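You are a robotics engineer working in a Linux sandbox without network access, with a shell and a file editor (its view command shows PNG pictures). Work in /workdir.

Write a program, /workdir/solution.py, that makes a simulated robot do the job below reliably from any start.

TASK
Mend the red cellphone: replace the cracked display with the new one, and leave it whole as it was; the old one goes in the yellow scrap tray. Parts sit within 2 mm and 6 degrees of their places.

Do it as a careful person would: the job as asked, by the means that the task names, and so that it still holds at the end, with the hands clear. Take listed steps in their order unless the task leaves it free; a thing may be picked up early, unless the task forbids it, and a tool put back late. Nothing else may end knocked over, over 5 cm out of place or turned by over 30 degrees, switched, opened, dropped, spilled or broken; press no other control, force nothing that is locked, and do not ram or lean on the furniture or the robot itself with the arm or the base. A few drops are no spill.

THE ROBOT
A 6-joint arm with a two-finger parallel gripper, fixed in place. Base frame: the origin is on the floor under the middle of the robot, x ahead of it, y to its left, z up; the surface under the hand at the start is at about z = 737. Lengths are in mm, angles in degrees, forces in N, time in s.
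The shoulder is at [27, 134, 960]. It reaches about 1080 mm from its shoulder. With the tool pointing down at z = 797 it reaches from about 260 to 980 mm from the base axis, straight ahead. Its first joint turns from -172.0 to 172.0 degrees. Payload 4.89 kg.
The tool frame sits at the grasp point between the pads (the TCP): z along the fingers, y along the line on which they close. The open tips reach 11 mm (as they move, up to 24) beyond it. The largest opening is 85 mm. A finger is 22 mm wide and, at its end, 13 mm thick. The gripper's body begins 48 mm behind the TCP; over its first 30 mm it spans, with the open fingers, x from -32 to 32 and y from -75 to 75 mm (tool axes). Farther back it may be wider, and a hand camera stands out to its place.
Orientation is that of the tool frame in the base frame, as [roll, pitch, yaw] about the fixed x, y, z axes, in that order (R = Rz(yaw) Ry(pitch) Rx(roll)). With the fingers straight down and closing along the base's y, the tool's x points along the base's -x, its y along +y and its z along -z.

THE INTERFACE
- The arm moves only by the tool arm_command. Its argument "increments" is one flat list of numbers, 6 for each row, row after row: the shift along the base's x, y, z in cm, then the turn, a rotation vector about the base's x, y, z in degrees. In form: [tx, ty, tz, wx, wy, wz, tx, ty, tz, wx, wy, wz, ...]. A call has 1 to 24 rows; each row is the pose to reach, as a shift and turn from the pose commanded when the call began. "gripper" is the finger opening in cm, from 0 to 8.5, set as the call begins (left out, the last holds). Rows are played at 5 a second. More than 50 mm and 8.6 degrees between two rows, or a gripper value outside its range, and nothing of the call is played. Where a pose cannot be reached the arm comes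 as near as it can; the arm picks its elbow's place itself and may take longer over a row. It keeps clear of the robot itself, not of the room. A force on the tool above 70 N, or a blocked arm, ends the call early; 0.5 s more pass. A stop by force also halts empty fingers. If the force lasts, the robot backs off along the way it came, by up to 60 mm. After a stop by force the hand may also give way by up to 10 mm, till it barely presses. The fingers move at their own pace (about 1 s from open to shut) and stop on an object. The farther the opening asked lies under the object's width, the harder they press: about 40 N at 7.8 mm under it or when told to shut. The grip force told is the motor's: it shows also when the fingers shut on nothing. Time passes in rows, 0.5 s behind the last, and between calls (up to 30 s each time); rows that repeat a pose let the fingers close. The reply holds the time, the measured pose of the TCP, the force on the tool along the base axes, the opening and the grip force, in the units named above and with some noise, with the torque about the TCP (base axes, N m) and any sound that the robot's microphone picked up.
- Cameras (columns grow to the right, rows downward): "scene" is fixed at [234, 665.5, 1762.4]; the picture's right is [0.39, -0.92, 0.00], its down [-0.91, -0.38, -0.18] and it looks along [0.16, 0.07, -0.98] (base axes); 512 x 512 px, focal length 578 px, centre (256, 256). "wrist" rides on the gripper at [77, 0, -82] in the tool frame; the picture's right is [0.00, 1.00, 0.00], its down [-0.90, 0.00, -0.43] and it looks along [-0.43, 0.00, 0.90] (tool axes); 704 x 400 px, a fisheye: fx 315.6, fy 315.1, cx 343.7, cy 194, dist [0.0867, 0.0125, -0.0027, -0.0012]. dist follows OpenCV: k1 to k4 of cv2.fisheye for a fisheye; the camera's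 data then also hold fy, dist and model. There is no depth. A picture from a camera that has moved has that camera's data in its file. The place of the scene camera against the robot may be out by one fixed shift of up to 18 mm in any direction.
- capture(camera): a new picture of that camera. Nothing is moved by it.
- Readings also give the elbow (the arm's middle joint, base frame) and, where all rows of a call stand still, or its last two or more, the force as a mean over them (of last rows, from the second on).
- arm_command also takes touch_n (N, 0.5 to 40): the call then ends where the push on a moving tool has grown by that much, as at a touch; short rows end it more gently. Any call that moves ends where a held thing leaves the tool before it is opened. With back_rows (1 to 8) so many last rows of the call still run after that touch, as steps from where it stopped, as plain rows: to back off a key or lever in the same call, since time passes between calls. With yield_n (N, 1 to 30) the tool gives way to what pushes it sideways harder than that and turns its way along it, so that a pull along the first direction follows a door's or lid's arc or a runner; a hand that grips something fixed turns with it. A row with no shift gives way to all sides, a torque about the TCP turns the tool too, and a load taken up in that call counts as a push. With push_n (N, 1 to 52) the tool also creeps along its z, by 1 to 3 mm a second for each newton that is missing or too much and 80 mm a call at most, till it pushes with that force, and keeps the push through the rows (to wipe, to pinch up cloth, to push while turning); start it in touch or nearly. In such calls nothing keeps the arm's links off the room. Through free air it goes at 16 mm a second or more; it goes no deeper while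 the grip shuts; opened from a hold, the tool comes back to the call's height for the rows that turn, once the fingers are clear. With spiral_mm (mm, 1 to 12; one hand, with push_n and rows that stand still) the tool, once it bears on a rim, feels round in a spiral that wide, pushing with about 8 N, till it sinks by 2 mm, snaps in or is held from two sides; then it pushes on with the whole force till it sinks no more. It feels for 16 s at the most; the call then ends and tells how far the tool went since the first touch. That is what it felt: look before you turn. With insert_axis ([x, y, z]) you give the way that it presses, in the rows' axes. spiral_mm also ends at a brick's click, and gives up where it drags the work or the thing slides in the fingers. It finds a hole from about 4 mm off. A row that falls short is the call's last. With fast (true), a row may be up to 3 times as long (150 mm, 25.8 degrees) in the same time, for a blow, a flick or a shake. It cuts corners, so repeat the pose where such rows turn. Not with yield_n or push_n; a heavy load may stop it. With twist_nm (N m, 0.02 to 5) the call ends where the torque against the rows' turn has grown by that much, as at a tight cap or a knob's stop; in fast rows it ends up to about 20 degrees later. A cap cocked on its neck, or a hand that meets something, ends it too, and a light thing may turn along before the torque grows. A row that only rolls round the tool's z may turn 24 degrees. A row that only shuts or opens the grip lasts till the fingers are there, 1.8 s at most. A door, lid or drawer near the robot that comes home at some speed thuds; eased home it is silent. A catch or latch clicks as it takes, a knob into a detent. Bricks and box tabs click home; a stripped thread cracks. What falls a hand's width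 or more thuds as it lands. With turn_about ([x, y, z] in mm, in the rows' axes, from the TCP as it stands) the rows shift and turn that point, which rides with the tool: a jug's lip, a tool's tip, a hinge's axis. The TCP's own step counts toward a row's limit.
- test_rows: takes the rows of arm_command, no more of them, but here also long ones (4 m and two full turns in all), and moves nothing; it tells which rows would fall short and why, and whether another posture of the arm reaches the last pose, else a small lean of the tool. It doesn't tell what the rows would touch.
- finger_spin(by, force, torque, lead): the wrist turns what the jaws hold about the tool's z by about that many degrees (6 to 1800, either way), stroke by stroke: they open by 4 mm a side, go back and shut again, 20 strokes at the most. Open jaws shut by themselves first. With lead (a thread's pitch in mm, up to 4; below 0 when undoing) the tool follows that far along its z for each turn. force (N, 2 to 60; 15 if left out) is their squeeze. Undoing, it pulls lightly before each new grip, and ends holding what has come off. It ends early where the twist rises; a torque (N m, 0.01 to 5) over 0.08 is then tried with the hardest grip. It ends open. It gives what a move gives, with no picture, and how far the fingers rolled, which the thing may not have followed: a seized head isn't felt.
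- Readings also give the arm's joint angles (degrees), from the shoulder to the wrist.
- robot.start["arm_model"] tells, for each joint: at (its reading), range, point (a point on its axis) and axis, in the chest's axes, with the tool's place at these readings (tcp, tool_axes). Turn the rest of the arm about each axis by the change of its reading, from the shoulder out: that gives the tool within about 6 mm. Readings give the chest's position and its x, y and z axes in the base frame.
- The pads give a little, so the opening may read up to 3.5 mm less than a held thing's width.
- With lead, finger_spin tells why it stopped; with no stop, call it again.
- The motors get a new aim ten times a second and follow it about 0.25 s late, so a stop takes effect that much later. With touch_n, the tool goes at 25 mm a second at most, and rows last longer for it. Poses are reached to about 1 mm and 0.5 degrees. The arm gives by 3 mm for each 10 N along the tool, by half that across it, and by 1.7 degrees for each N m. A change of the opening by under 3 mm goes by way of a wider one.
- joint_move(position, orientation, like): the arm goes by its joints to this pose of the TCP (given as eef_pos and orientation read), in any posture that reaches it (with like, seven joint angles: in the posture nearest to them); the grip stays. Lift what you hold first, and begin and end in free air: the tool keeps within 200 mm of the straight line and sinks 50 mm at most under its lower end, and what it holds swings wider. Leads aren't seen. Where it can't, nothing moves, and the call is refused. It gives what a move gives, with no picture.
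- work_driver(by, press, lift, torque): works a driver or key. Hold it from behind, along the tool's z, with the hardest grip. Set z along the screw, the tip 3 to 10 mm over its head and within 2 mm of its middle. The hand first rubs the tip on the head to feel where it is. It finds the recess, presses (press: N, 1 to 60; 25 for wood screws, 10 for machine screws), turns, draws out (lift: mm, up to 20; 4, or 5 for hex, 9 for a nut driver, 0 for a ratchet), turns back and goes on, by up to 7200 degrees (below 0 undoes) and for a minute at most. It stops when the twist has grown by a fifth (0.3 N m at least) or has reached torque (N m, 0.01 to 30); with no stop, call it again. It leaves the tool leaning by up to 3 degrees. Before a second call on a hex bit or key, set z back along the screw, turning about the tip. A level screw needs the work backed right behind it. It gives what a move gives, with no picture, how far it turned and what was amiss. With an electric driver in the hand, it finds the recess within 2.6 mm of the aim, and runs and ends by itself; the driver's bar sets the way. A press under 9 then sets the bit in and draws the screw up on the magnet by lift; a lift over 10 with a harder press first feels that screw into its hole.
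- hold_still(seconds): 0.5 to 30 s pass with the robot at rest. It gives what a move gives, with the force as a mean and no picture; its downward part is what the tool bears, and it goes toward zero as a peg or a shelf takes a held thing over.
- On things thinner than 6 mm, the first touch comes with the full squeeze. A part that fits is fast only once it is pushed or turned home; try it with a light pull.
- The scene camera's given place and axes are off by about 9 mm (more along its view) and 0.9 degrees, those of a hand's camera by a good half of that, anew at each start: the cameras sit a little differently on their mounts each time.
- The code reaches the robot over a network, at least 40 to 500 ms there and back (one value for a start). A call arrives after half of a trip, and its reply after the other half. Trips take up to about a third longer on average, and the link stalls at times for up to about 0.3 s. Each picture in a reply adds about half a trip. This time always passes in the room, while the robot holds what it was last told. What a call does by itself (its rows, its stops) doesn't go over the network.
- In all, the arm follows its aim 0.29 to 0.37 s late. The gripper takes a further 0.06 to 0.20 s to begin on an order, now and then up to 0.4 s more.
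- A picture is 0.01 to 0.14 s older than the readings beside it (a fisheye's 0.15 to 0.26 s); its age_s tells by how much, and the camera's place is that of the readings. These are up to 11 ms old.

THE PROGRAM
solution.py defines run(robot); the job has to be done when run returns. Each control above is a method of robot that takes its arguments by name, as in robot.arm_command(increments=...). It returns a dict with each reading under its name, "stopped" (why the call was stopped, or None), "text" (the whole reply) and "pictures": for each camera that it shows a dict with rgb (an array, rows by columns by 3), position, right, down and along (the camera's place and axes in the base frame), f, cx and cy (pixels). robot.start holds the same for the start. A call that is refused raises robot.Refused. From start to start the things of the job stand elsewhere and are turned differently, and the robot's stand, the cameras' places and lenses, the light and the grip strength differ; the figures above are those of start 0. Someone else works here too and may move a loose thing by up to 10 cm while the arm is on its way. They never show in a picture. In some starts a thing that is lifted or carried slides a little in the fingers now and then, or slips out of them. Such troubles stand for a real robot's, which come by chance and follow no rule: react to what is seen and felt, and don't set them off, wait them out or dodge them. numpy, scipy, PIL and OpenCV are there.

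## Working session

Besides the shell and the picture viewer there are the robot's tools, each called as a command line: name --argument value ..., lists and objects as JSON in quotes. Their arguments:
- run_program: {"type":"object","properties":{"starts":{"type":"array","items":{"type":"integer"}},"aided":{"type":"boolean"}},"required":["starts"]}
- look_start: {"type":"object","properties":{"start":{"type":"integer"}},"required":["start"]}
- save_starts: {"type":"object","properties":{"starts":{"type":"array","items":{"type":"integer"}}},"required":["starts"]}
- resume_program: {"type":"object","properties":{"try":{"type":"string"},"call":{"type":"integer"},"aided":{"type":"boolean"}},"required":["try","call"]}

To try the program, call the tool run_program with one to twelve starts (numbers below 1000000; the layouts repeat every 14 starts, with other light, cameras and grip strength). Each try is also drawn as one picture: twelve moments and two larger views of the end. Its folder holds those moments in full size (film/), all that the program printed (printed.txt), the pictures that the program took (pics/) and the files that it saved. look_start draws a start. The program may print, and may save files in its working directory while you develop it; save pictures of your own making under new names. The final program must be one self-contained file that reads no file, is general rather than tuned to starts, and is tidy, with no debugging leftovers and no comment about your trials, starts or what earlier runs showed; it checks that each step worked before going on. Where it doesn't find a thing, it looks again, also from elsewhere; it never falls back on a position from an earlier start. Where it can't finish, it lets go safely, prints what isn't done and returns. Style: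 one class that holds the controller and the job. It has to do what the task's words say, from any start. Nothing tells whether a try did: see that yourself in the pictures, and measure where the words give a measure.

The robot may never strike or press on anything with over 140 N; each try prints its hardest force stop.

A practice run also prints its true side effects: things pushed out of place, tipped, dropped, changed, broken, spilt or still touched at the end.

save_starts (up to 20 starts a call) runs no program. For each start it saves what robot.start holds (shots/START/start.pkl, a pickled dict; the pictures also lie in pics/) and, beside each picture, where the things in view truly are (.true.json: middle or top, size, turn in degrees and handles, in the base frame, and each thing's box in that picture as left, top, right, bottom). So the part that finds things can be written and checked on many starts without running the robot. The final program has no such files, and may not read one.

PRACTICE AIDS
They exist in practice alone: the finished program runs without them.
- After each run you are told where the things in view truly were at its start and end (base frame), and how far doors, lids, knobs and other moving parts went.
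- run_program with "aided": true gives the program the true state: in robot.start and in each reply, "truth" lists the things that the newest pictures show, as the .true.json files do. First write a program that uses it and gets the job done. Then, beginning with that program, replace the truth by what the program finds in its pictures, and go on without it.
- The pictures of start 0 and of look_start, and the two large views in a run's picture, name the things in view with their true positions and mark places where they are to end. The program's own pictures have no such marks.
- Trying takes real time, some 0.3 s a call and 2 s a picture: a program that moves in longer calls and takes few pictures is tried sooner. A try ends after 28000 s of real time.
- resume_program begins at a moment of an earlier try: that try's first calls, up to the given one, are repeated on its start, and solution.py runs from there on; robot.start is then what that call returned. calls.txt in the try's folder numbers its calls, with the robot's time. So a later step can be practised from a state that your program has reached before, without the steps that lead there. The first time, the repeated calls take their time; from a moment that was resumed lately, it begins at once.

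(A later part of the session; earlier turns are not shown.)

run_program --starts '[114,115,116,117,118,119,120,121,122,123,124,125]'

```text
start 114: the program ran to its end; ended at 351 s after 242 calls; force stops 0; side effects: none; picture: runs/031_start114/film.png
truly, at the start (base frame, mm): keypad middle [323.0, 700.0, 762.0], turned -90.0 degrees; new display middle [325.0, 808.0, 744.0], turned -53.0 degrees; cellphone body middle [350.0, 700.0, 756.0], turned -90.0 degrees; red front shell middle [350.0, 700.0, 762.0], turned -90.0 degrees; cracked display middle [375.0, 700.0, 761.0], turned -90.0 degrees; scrap top [403.0, 580.0, 741.0], turned -106.0 degrees; orange cloth middle [349.0, 309.0, 749.0]; yellow scrap tray middle [403.0, 580.0, 749.0], turned -106.0 degrees; pink cloth middle [534.0, 363.0, 752.0]
truly, at the end (base frame, mm): keypad middle [323.0, 700.0, 762.0], turned -90.0 degrees; new display middle [375.0, 700.0, 761.0], turned -90.0 degrees; cellphone body middle [350.0, 700.0, 756.0], turned -90.0 degrees; display bezel middle [375.0, 700.0, 761.0], turned -90.0 degrees; red front shell middle [350.0, 700.0, 762.0], turned -90.0 degrees; cracked display middle [402.0, 580.0, 742.0], turned -106.0 degrees; scrap top [403.0, 580.0, 741.0], turned -106.0 degrees; yellow scrap tray middle [403.0, 580.0, 749.0], turned -106.0 degrees; pink cloth middle [534.0, 363.0, 752.0]; orange cloth middle [349.0, 309.0, 749.0]; leaflet middle [765.0, 719.0, 868.0], turned -88.0 degrees; yellow neck ring middle [552.0, 193.0, 740.0], turned -90.0 degrees
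The phone is mended and the cracked display is in the tray.

start 115: the program ran to its end; ended at 414 s after 234 calls; force stops 0; side effects: none; picture: runs/031_start115/film.png
truly, at the start (base frame, mm): keypad middle [323.0, 700.0, 762.0], turned -90.0 degrees; new display middle [325.0, 829.0, 745.0], turned -90.0 degrees; cellphone body middle [350.0, 700.0, 756.0], turned -90.0 degrees; display bezel middle [375.0, 700.0, 761.0], turned -90.0 degrees; red front shell middle [350.0, 700.0, 762.0], turned -90.0 degrees; cracked display middle [375.0, 700.0, 761.0], turned -90.0 degrees; scrap top [346.0, 565.0, 741.0], turned -96.0 degrees; orange cloth middle [349.0, 309.0, 749.0]; pink cloth middle [534.0, 363.0, 752.0]; yellow neck ring middle [552.0, 193.0, 740.0], turned -90.0 degrees; mist pump middle [555.0, 115.0, 749.0], turned 174.0 degrees; purple bottle middle [552.0, 25.0, 787.0], turned -90.0 degrees; yellow scrap tray middle [346.0, 565.0, 749.0], turned -96.0 degrees; leaflet middle [724.0, 25.0, 868.0], turned -90.0 degrees
truly, at the end (base frame, mm): keypad middle [324.0, 700.0, 762.0], turned -90.0 degrees; new display middle [375.0, 700.0, 761.0], turned -90.0 degrees; cellphone body middle [350.0, 700.0, 756.0], turned -90.0 degrees; display bezel middle [375.0, 700.0, 761.0], turned -90.0 degrees; red front shell middle [350.0, 700.0, 762.0], turned -90.0 degrees; cracked display middle [351.0, 535.0, 742.0], turned -104.0 degrees; scrap top [346.0, 565.0, 741.0], turned -96.0 degrees; yellow scrap tray middle [346.0, 565.0, 749.0], turned -96.0 degrees; orange cloth middle [349.0, 309.0, 749.0]; pink cloth middle [534.0, 363.0, 752.0]; yellow neck ring middle [552.0, 193.0, 740.0], turned -90.0 degrees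; leaflet middle [731.0, 678.0, 868.0], turned -79.0 degrees; mist pump middle [555.0, 115.0, 749.0], turned 174.0 degrees
The phone is mended and the cracked display is in the tray.

start 116: the program ran to its end; ended at 311 s after 210 calls; force stops 0; side effects: none; picture: runs/031_start116/film.png
truly, at the start (base frame, mm): keypad middle [323.0, 700.0, 762.0], turned -90.0 degrees; new display middle [312.0, 844.0, 743.0], turned -100.0 degrees; cellphone body middle [350.0, 700.0, 756.0], turned -90.0 degrees; red front shell middle [350.0, 700.0, 762.0], turned -90.0 degrees; cracked display middle [375.0, 700.0, 761.0], turned -90.0 degrees; scrap top [492.0, 608.0, 741.0], turned -88.0 degrees; yellow scrap tray middle [492.0, 608.0, 749.0], turned -88.0 degrees; orange cloth middle [349.0, 309.0, 749.0]; pink cloth middle [534.0, 363.0, 752.0]
truly, at the end (base frame, mm): keypad middle [323.0, 700.0, 762.0], turned -90.0 degrees; new display middle [375.0, 700.0, 761.0], turned -90.0 degrees; cellphone body middle [350.0, 700.0, 756.0], turned -90.0 degrees; display bezel middle [375.0, 700.0, 761.0], turned -90.0 degrees; red front shell middle [350.0, 700.0, 762.0], turned -90.0 degrees; cracked display middle [492.0, 609.0, 742.0], turned -88.0 degrees; scrap top [492.0, 608.0, 741.0], turned -88.0 degrees; yellow scrap tray middle [492.0, 608.0, 749.0], turned -88.0 degrees; leaflet middle [703.0, 688.0, 868.0], turned -94.0 degrees; pink cloth middle [534.0, 363.0, 752.0]; orange cloth middle [349.0, 309.0, 749.0]; yellow neck ring middle [552.0, 193.0, 740.0], turned -90.0 degrees
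The phone is mended and the cracked display is in the tray.

start 117: the program ran to its end; ended at 364 s after 239 calls; force stops 0; side effects: none; picture: runs/031_start117/film.png
truly, at the start (base frame, mm): keypad middle [323.0, 700.0, 762.0], turned -90.0 degrees; new display middle [306.0, 818.0, 746.0], turned -99.0 degrees; cellphone body middle [350.0, 700.0, 756.0], turned -90.0 degrees; display bezel middle [375.0, 700.0, 761.0], turned -90.0 degrees; red front shell middle [350.0, 700.0, 762.0], turned -90.0 degrees; cracked display middle [375.0, 700.0, 761.0], turned -90.0 degrees; scrap top [482.0, 568.0, 741.0], turned -78.0 degrees; mist pump middle [555.0, 115.0, 749.0], turned 174.0 degrees; yellow neck ring middle [552.0, 193.0, 740.0], turned -90.0 degrees; purple bottle middle [552.0, 25.0, 787.0], turned -90.0 degrees; pink cloth middle [534.0, 363.0, 752.0]; leaflet middle [724.0, 25.0, 868.0], turned -90.0 degrees; orange cloth middle [349.0, 309.0, 749.0]
truly, at the end (base frame, mm): keypad middle [323.0, 700.0, 762.0], turned -90.0 degrees; new display middle [375.0, 700.0, 761.0], turned -90.0 degrees; cellphone body middle [350.0, 700.0, 756.0], turned -90.0 degrees; display bezel middle [375.0, 700.0, 761.0], turned -90.0 degrees; red front shell middle [350.0, 700.0, 762.0], turned -90.0 degrees; cracked display middle [482.0, 568.0, 742.0], turned -79.0 degrees; scrap top [482.0, 568.0, 741.0], turned -78.0 degrees; yellow scrap tray middle [482.0, 568.0, 749.0], turned -78.0 degrees; pink cloth middle [534.0, 363.0, 752.0]; leaflet middle [736.0, 715.0, 868.0], turned -78.0 degrees; orange cloth middle [349.0, 309.0, 749.0]; yellow neck ring middle [552.0, 193.0, 740.0], turned -90.0 degrees; mist pump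 middle [555.0, 115.0, 749.0], turned 174.0 degrees
fit the new display: the new display slipped out of the fingers
The phone is mended and the cracked display is in the tray.

start 118: the program ran to its end; ended at 326 s after 194 calls; force stops 0; side effects: none; picture: runs/031_start118/film.png
truly, at the start (base frame, mm): keypad middle [323.0, 700.0, 762.0], turned -90.0 degrees; new display middle [281.0, 838.0, 743.0], turned -60.0 degrees; cellphone body middle [350.0, 700.0, 756.0], turned -90.0 degrees; red front shell middle [350.0, 700.0, 762.0], turned -90.0 degrees; cracked display middle [375.0, 700.0, 761.0], turned -90.0 degrees; scrap top [495.0, 609.0, 741.0], turned -86.0 degrees; orange cloth middle [349.0, 309.0, 749.0]; yellow scrap tray middle [495.0, 609.0, 749.0], turned -86.0 degrees
truly, at the end (base frame, mm): keypad middle [323.0, 700.0, 762.0], turned -90.0 degrees; new display middle [375.0, 700.0, 761.0], turned -90.0 degrees; cellphone body middle [350.0, 700.0, 756.0], turned -90.0 degrees; display bezel middle [375.0, 700.0, 761.0], turned -90.0 degrees; red front shell middle [350.0, 700.0, 762.0], turned -90.0 degrees; cracked display middle [495.0, 609.0, 742.0], turned -86.0 degrees; scrap top [495.0, 609.0, 741.0], turned -86.0 degrees; yellow scrap tray middle [495.0, 609.0, 749.0], turned -86.0 degrees; leaflet middle [713.0, 712.0, 868.0], turned -90.0 degrees; pink cloth middle [534.0, 363.0, 752.0]; orange cloth middle [349.0, 309.0, 749.0]; yellow neck ring middle [552.0, 193.0, 740.0], turned -90.0 degrees
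The phone is mended and the cracked display is in the tray.

start 119: the program ran to its end; ended at 315 s after 215 calls; force stops 0; side effects: none; picture: runs/031_start119/film.png
truly, at the start (base frame, mm): keypad middle [323.0, 700.0, 762.0], turned -90.0 degrees; new display middle [322.0, 822.0, 746.0], turned -92.0 degrees; cellphone body middle [350.0, 700.0, 756.0], turned -90.0 degrees; display bezel middle [375.0, 700.0, 761.0], turned -90.0 degrees; red front shell middle [350.0, 700.0, 762.0], turned -90.0 degrees; cracked display middle [375.0, 700.0, 761.0], turned -90.0 degrees; scrap top [480.0, 598.0, 741.0], turned -83.0 degrees; mist pump middle [555.0, 115.0, 749.0], turned 174.0 degrees; yellow neck ring middle [552.0, 193.0, 740.0], turned -90.0 degrees; purple bottle middle [552.0, 25.0, 787.0], turned -90.0 degrees; pink cloth middle [534.0, 363.0, 752.0]; leaflet middle [724.0, 25.0, 868.0], turned -90.0 degrees; orange cloth middle [349.0, 309.0, 749.0]
truly, at the end (base frame, mm): keypad middle [324.0, 700.0, 762.0], turned -90.0 degrees; new display middle [375.0, 700.0, 761.0], turned -90.0 degrees; cellphone body middle [350.0, 700.0, 756.0], turned -90.0 degrees; display bezel middle [375.0, 700.0, 761.0], turned -90.0 degrees; red front shell middle [350.0, 700.0, 762.0], turned -90.0 degrees; cracked display middle [481.0, 598.0, 742.0], turned -83.0 degrees; scrap top [480.0, 598.0, 741.0], turned -83.0 degrees; yellow scrap tray middle [480.0, 598.0, 749.0], turned -83.0 degrees; pink cloth middle [534.0, 363.0, 752.0]; leaflet middle [779.0, 664.0, 868.0], turned -89.0 degrees; orange cloth middle [349.0, 309.0, 749.0]; yellow neck ring middle [552.0, 193.0, 740.0], turned -90.0 degrees
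The phone is mended and the cracked display is in the tray.

start 120: the program ran to its end; ended at 347 s after 223 calls; force stops 0; side effects: none; picture: runs/031_start120/film.png
truly, at the start (base frame, mm): keypad middle [323.0, 700.0, 762.0], turned -90.0 degrees; new display middle [334.0, 815.0, 744.0], turned -118.0 degrees; cellphone body middle [350.0, 700.0, 756.0], turned -90.0 degrees; red front shell middle [350.0, 700.0, 762.0], turned -90.0 degrees; cracked display middle [375.0, 700.0, 761.0], turned -90.0 degrees; scrap top [490.0, 587.0, 741.0], turned -88.0 degrees; orange cloth middle [349.0, 309.0, 749.0]
truly, at the end (base frame, mm): keypad middle [324.0, 700.0, 762.0], turned -90.0 degrees; new display middle [375.0, 700.0, 761.0], turned -90.0 degrees; cellphone body middle [350.0, 700.0, 756.0], turned -90.0 degrees; display bezel middle [375.0, 700.0, 761.0], turned -90.0 degrees; red front shell middle [350.0, 700.0, 762.0], turned -90.0 degrees; cracked display middle [492.0, 618.0, 742.0], turned -85.0 degrees; scrap top [490.0, 587.0, 741.0], turned -88.0 degrees; yellow scrap tray middle [490.0, 587.0, 749.0], turned -88.0 degrees; leaflet middle [712.0, 752.0, 868.0], turned -80.0 degrees; pink cloth middle [534.0, 363.0, 752.0]; orange cloth middle [349.0, 309.0, 749.0]; yellow neck ring middle [552.0, 193.0, 740.0], turned -90.0 degrees
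The phone is mended and the cracked display is in the tray.

start 121: the program ran to its end; ended at 386 s after 240 calls; force stops 0; side effects: none; picture: runs/031_start121/film.png
truly, at the start (base frame, mm): keypad middle [323.0, 700.0, 762.0], turned -90.0 degrees; new display middle [312.0, 831.0, 746.0], turned -89.0 degrees; cellphone body middle [350.0, 700.0, 756.0], turned -90.0 degrees; red front shell middle [350.0, 700.0, 762.0], turned -90.0 degrees; cracked display middle [375.0, 700.0, 761.0], turned -90.0 degrees; scrap top [338.0, 587.0, 741.0], turned -78.0 degrees; yellow scrap tray middle [338.0, 587.0, 749.0], turned -78.0 degrees; orange cloth middle [349.0, 309.0, 749.0]
truly, at the end (base frame, mm): keypad middle [323.0, 700.0, 762.0], turned -90.0 degrees; new display middle [375.0, 701.0, 761.0], turned -90.0 degrees; cellphone body middle [350.0, 700.0, 756.0], turned -90.0 degrees; display bezel middle [375.0, 700.0, 761.0], turned -90.0 degrees; red front shell middle [350.0, 700.0, 762.0], turned -90.0 degrees; cracked display middle [338.0, 587.0, 742.0], turned -79.0 degrees; scrap top [338.0, 587.0, 741.0], turned -78.0 degrees; yellow scrap tray middle [338.0, 587.0, 749.0], turned -78.0 degrees; orange cloth middle [349.0, 309.0, 749.0]; pink cloth middle [533.0, 363.0, 752.0]; leaflet middle [765.0, 710.0, 868.0], turned -90.0 degrees
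The phone is mended and the cracked display is in the tray.

start 122: the program ran to its end; ended at 375 s after 261 calls; force stops 0; side effects: none; picture: runs/031_start122/film.png
truly, at the start (base frame, mm): keypad middle [323.0, 700.0, 762.0], turned -90.0 degrees; new display middle [313.0, 818.0, 746.0], turned -103.0 degrees; cellphone body middle [350.0, 700.0, 756.0], turned -90.0 degrees; display bezel middle [375.0, 700.0, 761.0], turned -90.0 degrees; red front shell middle [350.0, 700.0, 762.0], turned -90.0 degrees; cracked display middle [375.0, 700.0, 761.0], turned -90.0 degrees; scrap top [496.0, 575.0, 741.0], turned -100.0 degrees; mist pump middle [555.0, 115.0, 749.0], turned 174.0 degrees; yellow neck ring middle [552.0, 193.0, 740.0], turned -90.0 degrees; purple bottle middle [552.0, 25.0, 787.0], turned -90.0 degrees; pink cloth middle [534.0, 363.0, 752.0]; leaflet middle [724.0, 25.0, 868.0], turned -90.0 degrees; orange cloth middle [349.0, 309.0, 749.0]
truly, at the end (base frame, mm): keypad middle [323.0, 700.0, 762.0], turned -90.0 degrees; new display middle [375.0, 700.0, 761.0], turned -90.0 degrees; cellphone body middle [350.0, 700.0, 756.0], turned -90.0 degrees; display bezel middle [375.0, 700.0, 761.0], turned -90.0 degrees; red front shell middle [350.0, 700.0, 762.0], turned -90.0 degrees; cracked display middle [496.0, 575.0, 742.0], turned -100.0 degrees; scrap top [496.0, 575.0, 741.0], turned -100.0 degrees; yellow scrap tray middle [496.0, 575.0, 749.0], turned -100.0 degrees; pink cloth middle [534.0, 363.0, 752.0]; leaflet middle [717.0, 688.0, 868.0], turned -91.0 degrees; orange cloth middle [349.0, 309.0, 749.0]; yellow neck ring middle [552.0, 193.0, 740.0], turned -90.0 degrees; mist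 pump middle [555.0, 115.0, 749.0], turned 174.0 degrees
fit the new display: the new display slipped out of the fingers
fit the new display: the fingers did not get down beside the new display
The phone is mended and the cracked display is in the tray.

start 123: the program ran to its end; ended at 395 s after 264 calls; force stops 0; side effects: none; picture: runs/031_start123/film.png
truly, at the start (base frame, mm): keypad middle [323.0, 700.0, 762.0], turned -90.0 degrees; new display middle [312.0, 811.0, 745.0], turned -117.0 degrees; cellphone body middle [350.0, 700.0, 756.0], turned -90.0 degrees; red front shell middle [350.0, 700.0, 762.0], turned -90.0 degrees; cracked display middle [375.0, 700.0, 761.0], turned -90.0 degrees; scrap top [492.0, 622.0, 741.0], turned -89.0 degrees
truly, at the end (base frame, mm): keypad middle [323.0, 700.0, 762.0], turned -90.0 degrees; new display middle [374.0, 700.0, 761.0], turned -90.0 degrees; cellphone body middle [350.0, 700.0, 756.0], turned -90.0 degrees; display bezel middle [375.0, 700.0, 761.0], turned -91.0 degrees; red front shell middle [350.0, 700.0, 762.0], turned -90.0 degrees; cracked display middle [494.0, 621.0, 742.0], turned -88.0 degrees; scrap top [492.0, 622.0, 741.0], turned -89.0 degrees; yellow scrap tray middle [492.0, 622.0, 749.0], turned -89.0 degrees; leaflet middle [743.0, 632.0, 868.0], turned -98.0 degrees; pink cloth middle [533.0, 363.0, 752.0]; orange cloth middle [349.0, 309.0, 749.0]; yellow neck ring middle [552.0, 193.0, 740.0], turned -90.0 degrees
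fit the front shell: the fingers did not get down beside the front shell
The phone is mended and the cracked display is in the tray.

start 124: the program ran to its end; ended at 434 s after 230 calls; force stops 0; side effects: none; picture: runs/031_start124/film.png
truly, at the start (base frame, mm): keypad middle [323.0, 700.0, 762.0], turned -90.0 degrees; new display middle [317.0, 826.0, 746.0], turned -115.0 degrees; cellphone body middle [350.0, 700.0, 756.0], turned -90.0 degrees; red front shell middle [350.0, 700.0, 762.0], turned -90.0 degrees; cracked display middle [375.0, 700.0, 761.0], turned -90.0 degrees; scrap top [489.0, 622.0, 741.0], turned -82.0 degrees
truly, at the end (base frame, mm): keypad middle [324.0, 700.0, 762.0], turned -90.0 degrees; new display middle [375.0, 700.0, 761.0], turned -90.0 degrees; cellphone body middle [350.0, 700.0, 756.0], turned -90.0 degrees; display bezel middle [375.0, 700.0, 761.0], turned -90.0 degrees; red front shell middle [350.0, 700.0, 762.0], turned -90.0 degrees; cracked display middle [488.0, 622.0, 742.0], turned -82.0 degrees; scrap top [489.0, 622.0, 741.0], turned -82.0 degrees; yellow scrap tray middle [489.0, 622.0, 749.0], turned -82.0 degrees; leaflet middle [742.0, 665.0, 868.0], turned -95.0 degrees; pink cloth middle [534.0, 363.0, 752.0]; orange cloth middle [349.0, 309.0, 749.0]; yellow neck ring middle [552.0, 193.0, 740.0], turned -90.0 degrees
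The phone is mended and the cracked display is in the tray.

start 125: the program ran to its end; ended at 347 s after 223 calls; force stops 0; side effects: none; picture: runs/031_start125/film.png
truly, at the start (base frame, mm): keypad middle [323.0, 700.0, 762.0], turned -90.0 degrees; new display middle [287.0, 826.0, 744.0], turned -60.0 degrees; cellphone body middle [350.0, 700.0, 756.0], turned -90.0 degrees; red front shell middle [350.0, 700.0, 762.0], turned -90.0 degrees; cracked display middle [375.0, 700.0, 761.0], turned -90.0 degrees; scrap top [492.0, 664.0, 741.0], turned -101.0 degrees; orange cloth middle [349.0, 309.0, 749.0]; yellow scrap tray middle [492.0, 664.0, 749.0], turned -101.0 degrees
truly, at the end (base frame, mm): keypad middle [324.0, 700.0, 762.0], turned -90.0 degrees; new display middle [375.0, 700.0, 761.0], turned -90.0 degrees; cellphone body middle [350.0, 700.0, 756.0], turned -90.0 degrees; display bezel middle [375.0, 700.0, 761.0], turned -90.0 degrees; red front shell middle [350.0, 700.0, 762.0], turned -90.0 degrees; cracked display middle [492.0, 664.0, 742.0], turned -101.0 degrees; scrap top [492.0, 664.0, 741.0], turned -101.0 degrees; yellow scrap tray middle [492.0, 664.0, 749.0], turned -101.0 degrees; leaflet middle [719.0, 752.0, 868.0], turned -90.0 degrees; pink cloth middle [534.0, 363.0, 752.0]; orange cloth middle [349.0, 309.0, 749.0]
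The phone is mended and the cracked display is in the tray.
```

View /workdir/runs/031_start115/film.png

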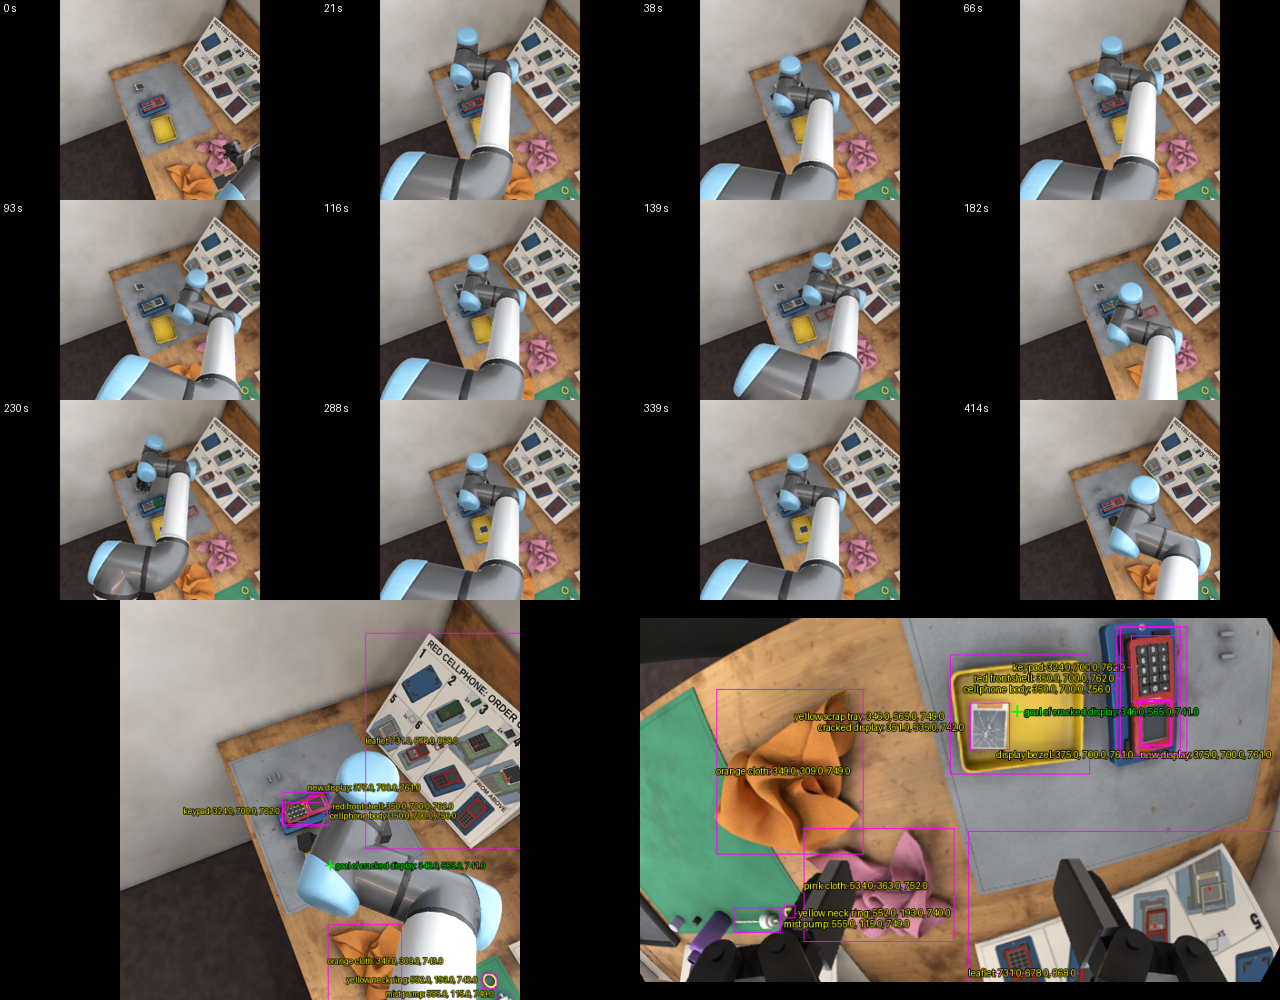

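```bash
cd /workdir && ls runs/031_start115 runs/031_start115/pics | head -80; cat runs/031_start115/printed.txt; sed -n 95,150p runs/031_start115/calls.txt | cut -c1-220
```

```text
runs/031_start115:
calls.txt
film
film.png
pics
printed.txt
solution.py

runs/031_start115/pics:
000_scene.json
000_scene.png
000_wrist.json
000_wrist.png
001_scene.json
001_scene.png
003_wrist.json
003_wrist.png
006_wrist.json
006_wrist.png
009_wrist.json
009_wrist.png
011_wrist.json
011_wrist.png
014_wrist.json
014_wrist.png
017_wrist.json
017_wrist.png
026_wrist.json
026_wrist.png
029_wrist.json
029_wrist.png
032_wrist.json
032_wrist.png
034_wrist.json
034_wrist.png
037_wrist.json
037_wrist.png
039_wrist.json
039_wrist.png
041_wrist.json
041_wrist.png
044_wrist.json
044_wrist.png
060_wrist.json
060_wrist.png
070_wrist.json
070_wrist.png
073_wrist.json
073_wrist.png
075_wrist.json
075_wrist.png
078_wrist.json
078_wrist.png
093_wrist.json
093_wrist.png
102_wrist.json
102_wrist.png
105_wrist.json
105_wrist.png
107_wrist.json
107_wrist.png
109_wrist.json
109_wrist.png
112_wrist.json
112_wrist.png
114_wrist.json
114_wrist.png
127_wrist.json
127_wrist.png
136_wrist.json
136_wrist.png
138_wrist.json
138_wrist.png
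141_wrist.json
141_wrist.png
143_wrist.json
143_wrist.png
145_wrist.json
145_wrist.png
147_wrist.json
The phone is mended and the cracked display is in the tray.
95 168.7 s arm_command
96 170.2 s arm_command
97 171.6 s arm_command
98 175.0 s arm_command
99 177.1 s arm_command
100 179.1 s arm_command
101 181.9 s arm_command
102 182.3 s capture
103 184.2 s arm_command
104 186.6 s arm_command
105 189.9 s arm_command
106 191.9 s arm_command
107 193.8 s arm_command
108 195.2 s arm_command
109 199.2 s arm_command
110 199.6 s capture
111 201.7 s arm_command
112 202.0 s capture
113 206.4 s arm_command
114 206.8 s capture
115 208.8 s arm_command
116 209.2 s capture
117 212.9 s arm_command
118 213.3 s capture
119 215.4 s arm_command
120 215.7 s capture
121 216.8 s test_rows
122 218.2 s arm_command
123 220.1 s arm_command
124 223.5 s arm_command
125 224.9 s arm_command
126 228.2 s arm_command
127 230.2 s arm_command
128 232.2 s arm_command
129 232.6 s test_rows
130 234.4 s arm_command
131 237.3 s arm_command
132 238.9 s arm_command
133 239.2 s capture
134 241.0 s arm_command
135 243.4 s arm_command
136 246.6 s arm_command
137 248.4 s arm_command
138 250.2 s arm_command
139 251.8 s arm_command
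140 253.7 s arm_command
141 254.0 s capture
142 256.1 s arm_command
143 256.4 s capture
144 257.6 s test_rows
145 259.2 s arm_command
146 260.6 s arm_command
147 263.3 s arm_command
148 266.8 s arm_command
149 268.9 s arm_command
150 270.9 s arm_command
```

```bash
cd /workdir && ls runs/031_start115/pics/*wrist.png | sed 's/.*\///' | tr '\n' ' '; echo; ls runs/031_start120/pics/*wrist.png | sed 's/.*\///' | tr '\n' ' '; echo; ls runs/031_start118/pics/*wrist.png | sed 's/.*\///' | tr '\n' ' '
cat > /tmp/sheet.py <<'E'
import sys,glob,cv2,numpy as np
run=sys.argv[1]; idx=eval(sys.argv[2])
fs=sorted(glob.glob(run+'/pics/*wrist.png'))
ims=[]
for i in idx:
    im=cv2.imread(fs[i]); cv2.putText(im,f'{i}:'+fs[i].split('/')[-1],(8,24),0,0.8,(0,255,0),2); ims.append(cv2.resize(im,(469,267)))
while len(ims)%3: ims.append(ims[0]*0)
cv2.imwrite(sys.argv[3],np.vstack([np.hstack(ims[i:i+3]) for i in range(0,len(ims),3)]))
E
python /tmp/sheet.py runs/031_start115 "[25,26,27,28,29,30,31,32,33,-4,-3,-1]" /tmp/s115.png
```

```text
000_wrist.png 003_wrist.png 006_wrist.png 009_wrist.png 011_wrist.png 014_wrist.png 017_wrist.png 026_wrist.png 029_wrist.png 032_wrist.png 034_wrist.png 037_wrist.png 039_wrist.png 041_wrist.png 044_wrist.png 060_wrist.png 070_wrist.png 073_wrist.png 075_wrist.png 078_wrist.png 093_wrist.png 102_wrist.png 105_wrist.png 107_wrist.png 109_wrist.png 112_wrist.png 114_wrist.png 127_wrist.png 136_wrist.png 138_wrist.png 141_wrist.png 143_wrist.png 145_wrist.png 147_wrist.png 162_wrist.png 171_wrist.png 173_wrist.png 185_wrist.png 195_wrist.png 197_wrist.png 199_wrist.png 201_wrist.png 213_wrist.png 224_wrist.png 226_wrist.png 234_wrist.png 236_wrist.png 238_wrist.png 240_wrist.png 253_wrist.png 261_wrist.png 263_wrist.png 266_wrist.png 268_wrist.png 270_wrist.png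 272_wrist.png 
000_wrist.png 003_wrist.png 006_wrist.png 008_wrist.png 011_wrist.png 013_wrist.png 015_wrist.png 024_wrist.png 027_wrist.png 030_wrist.png 032_wrist.png 035_wrist.png 037_wrist.png 041_wrist.png 043_wrist.png 058_wrist.png 068_wrist.png 070_wrist.png 073_wrist.png 075_wrist.png 088_wrist.png 098_wrist.png 100_wrist.png 103_wrist.png 105_wrist.png 108_wrist.png 110_wrist.png 119_wrist.png 129_wrist.png 131_wrist.png 134_wrist.png 136_wrist.png 139_wrist.png 142_wrist.png 158_wrist.png 167_wrist.png 169_wrist.png 180_wrist.png 189_wrist.png 191_wrist.png 193_wrist.png 195_wrist.png 207_wrist.png 220_wrist.png 222_wrist.png 224_wrist.png 226_wrist.png 239_wrist.png 247_wrist.png 249_wrist.png 251_wrist.png 253_wrist.png 255_wrist.png 257_wrist.png 
000_wrist.png 003_wrist.png 006_wrist.png 008_wrist.png 011_wrist.png 013_wrist.png 016_wrist.png 024_wrist.png 027_wrist.png 030_wrist.png 032_wrist.png 035_wrist.png 037_wrist.png 040_wrist.png 042_wrist.png 054_wrist.png 065_wrist.png 067_wrist.png 069_wrist.png 072_wrist.png 084_wrist.png 094_wrist.png 097_wrist.png 099_wrist.png 101_wrist.png 104_wrist.png 106_wrist.png 115_wrist.png 125_wrist.png 127_wrist.png 130_wrist.png 132_wrist.png 134_wrist.png 136_wrist.png 147_wrist.png 155_wrist.png 157_wrist.png 159_wrist.png 161_wrist.png 172_wrist.png 180_wrist.png 182_wrist.png 189_wrist.png 192_wrist.png 194_wrist.png 196_wrist.png 208_wrist.png 216_wrist.png 218_wrist.png 220_wrist.png 222_wrist.png 225_wrist.png 227_wrist.png 
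```

View /tmp/s115.png

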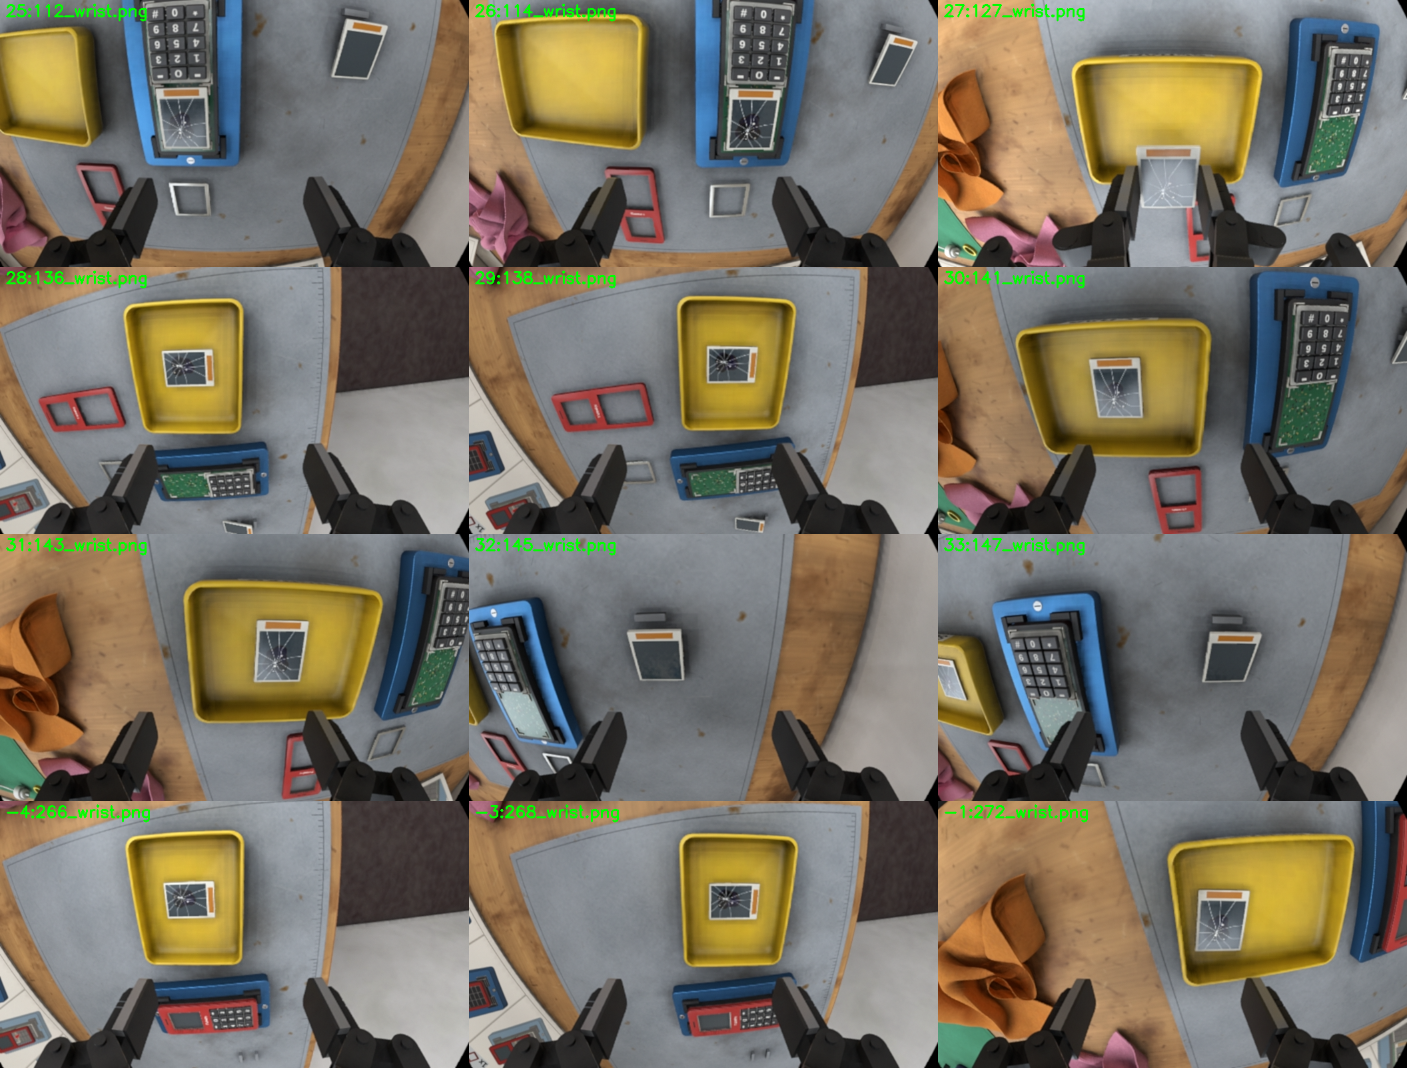

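```bash
cd /workdir && python /tmp/sheet.py runs/031_start120 "[30,31,-6,-5,-4,-3,-2,-1]" /tmp/s120.png; python /tmp/sheet.py runs/031_start118 "[35,36,40,41,42,43,47,48,-1]" /tmp/s118.png
```

```text
(no output)
```

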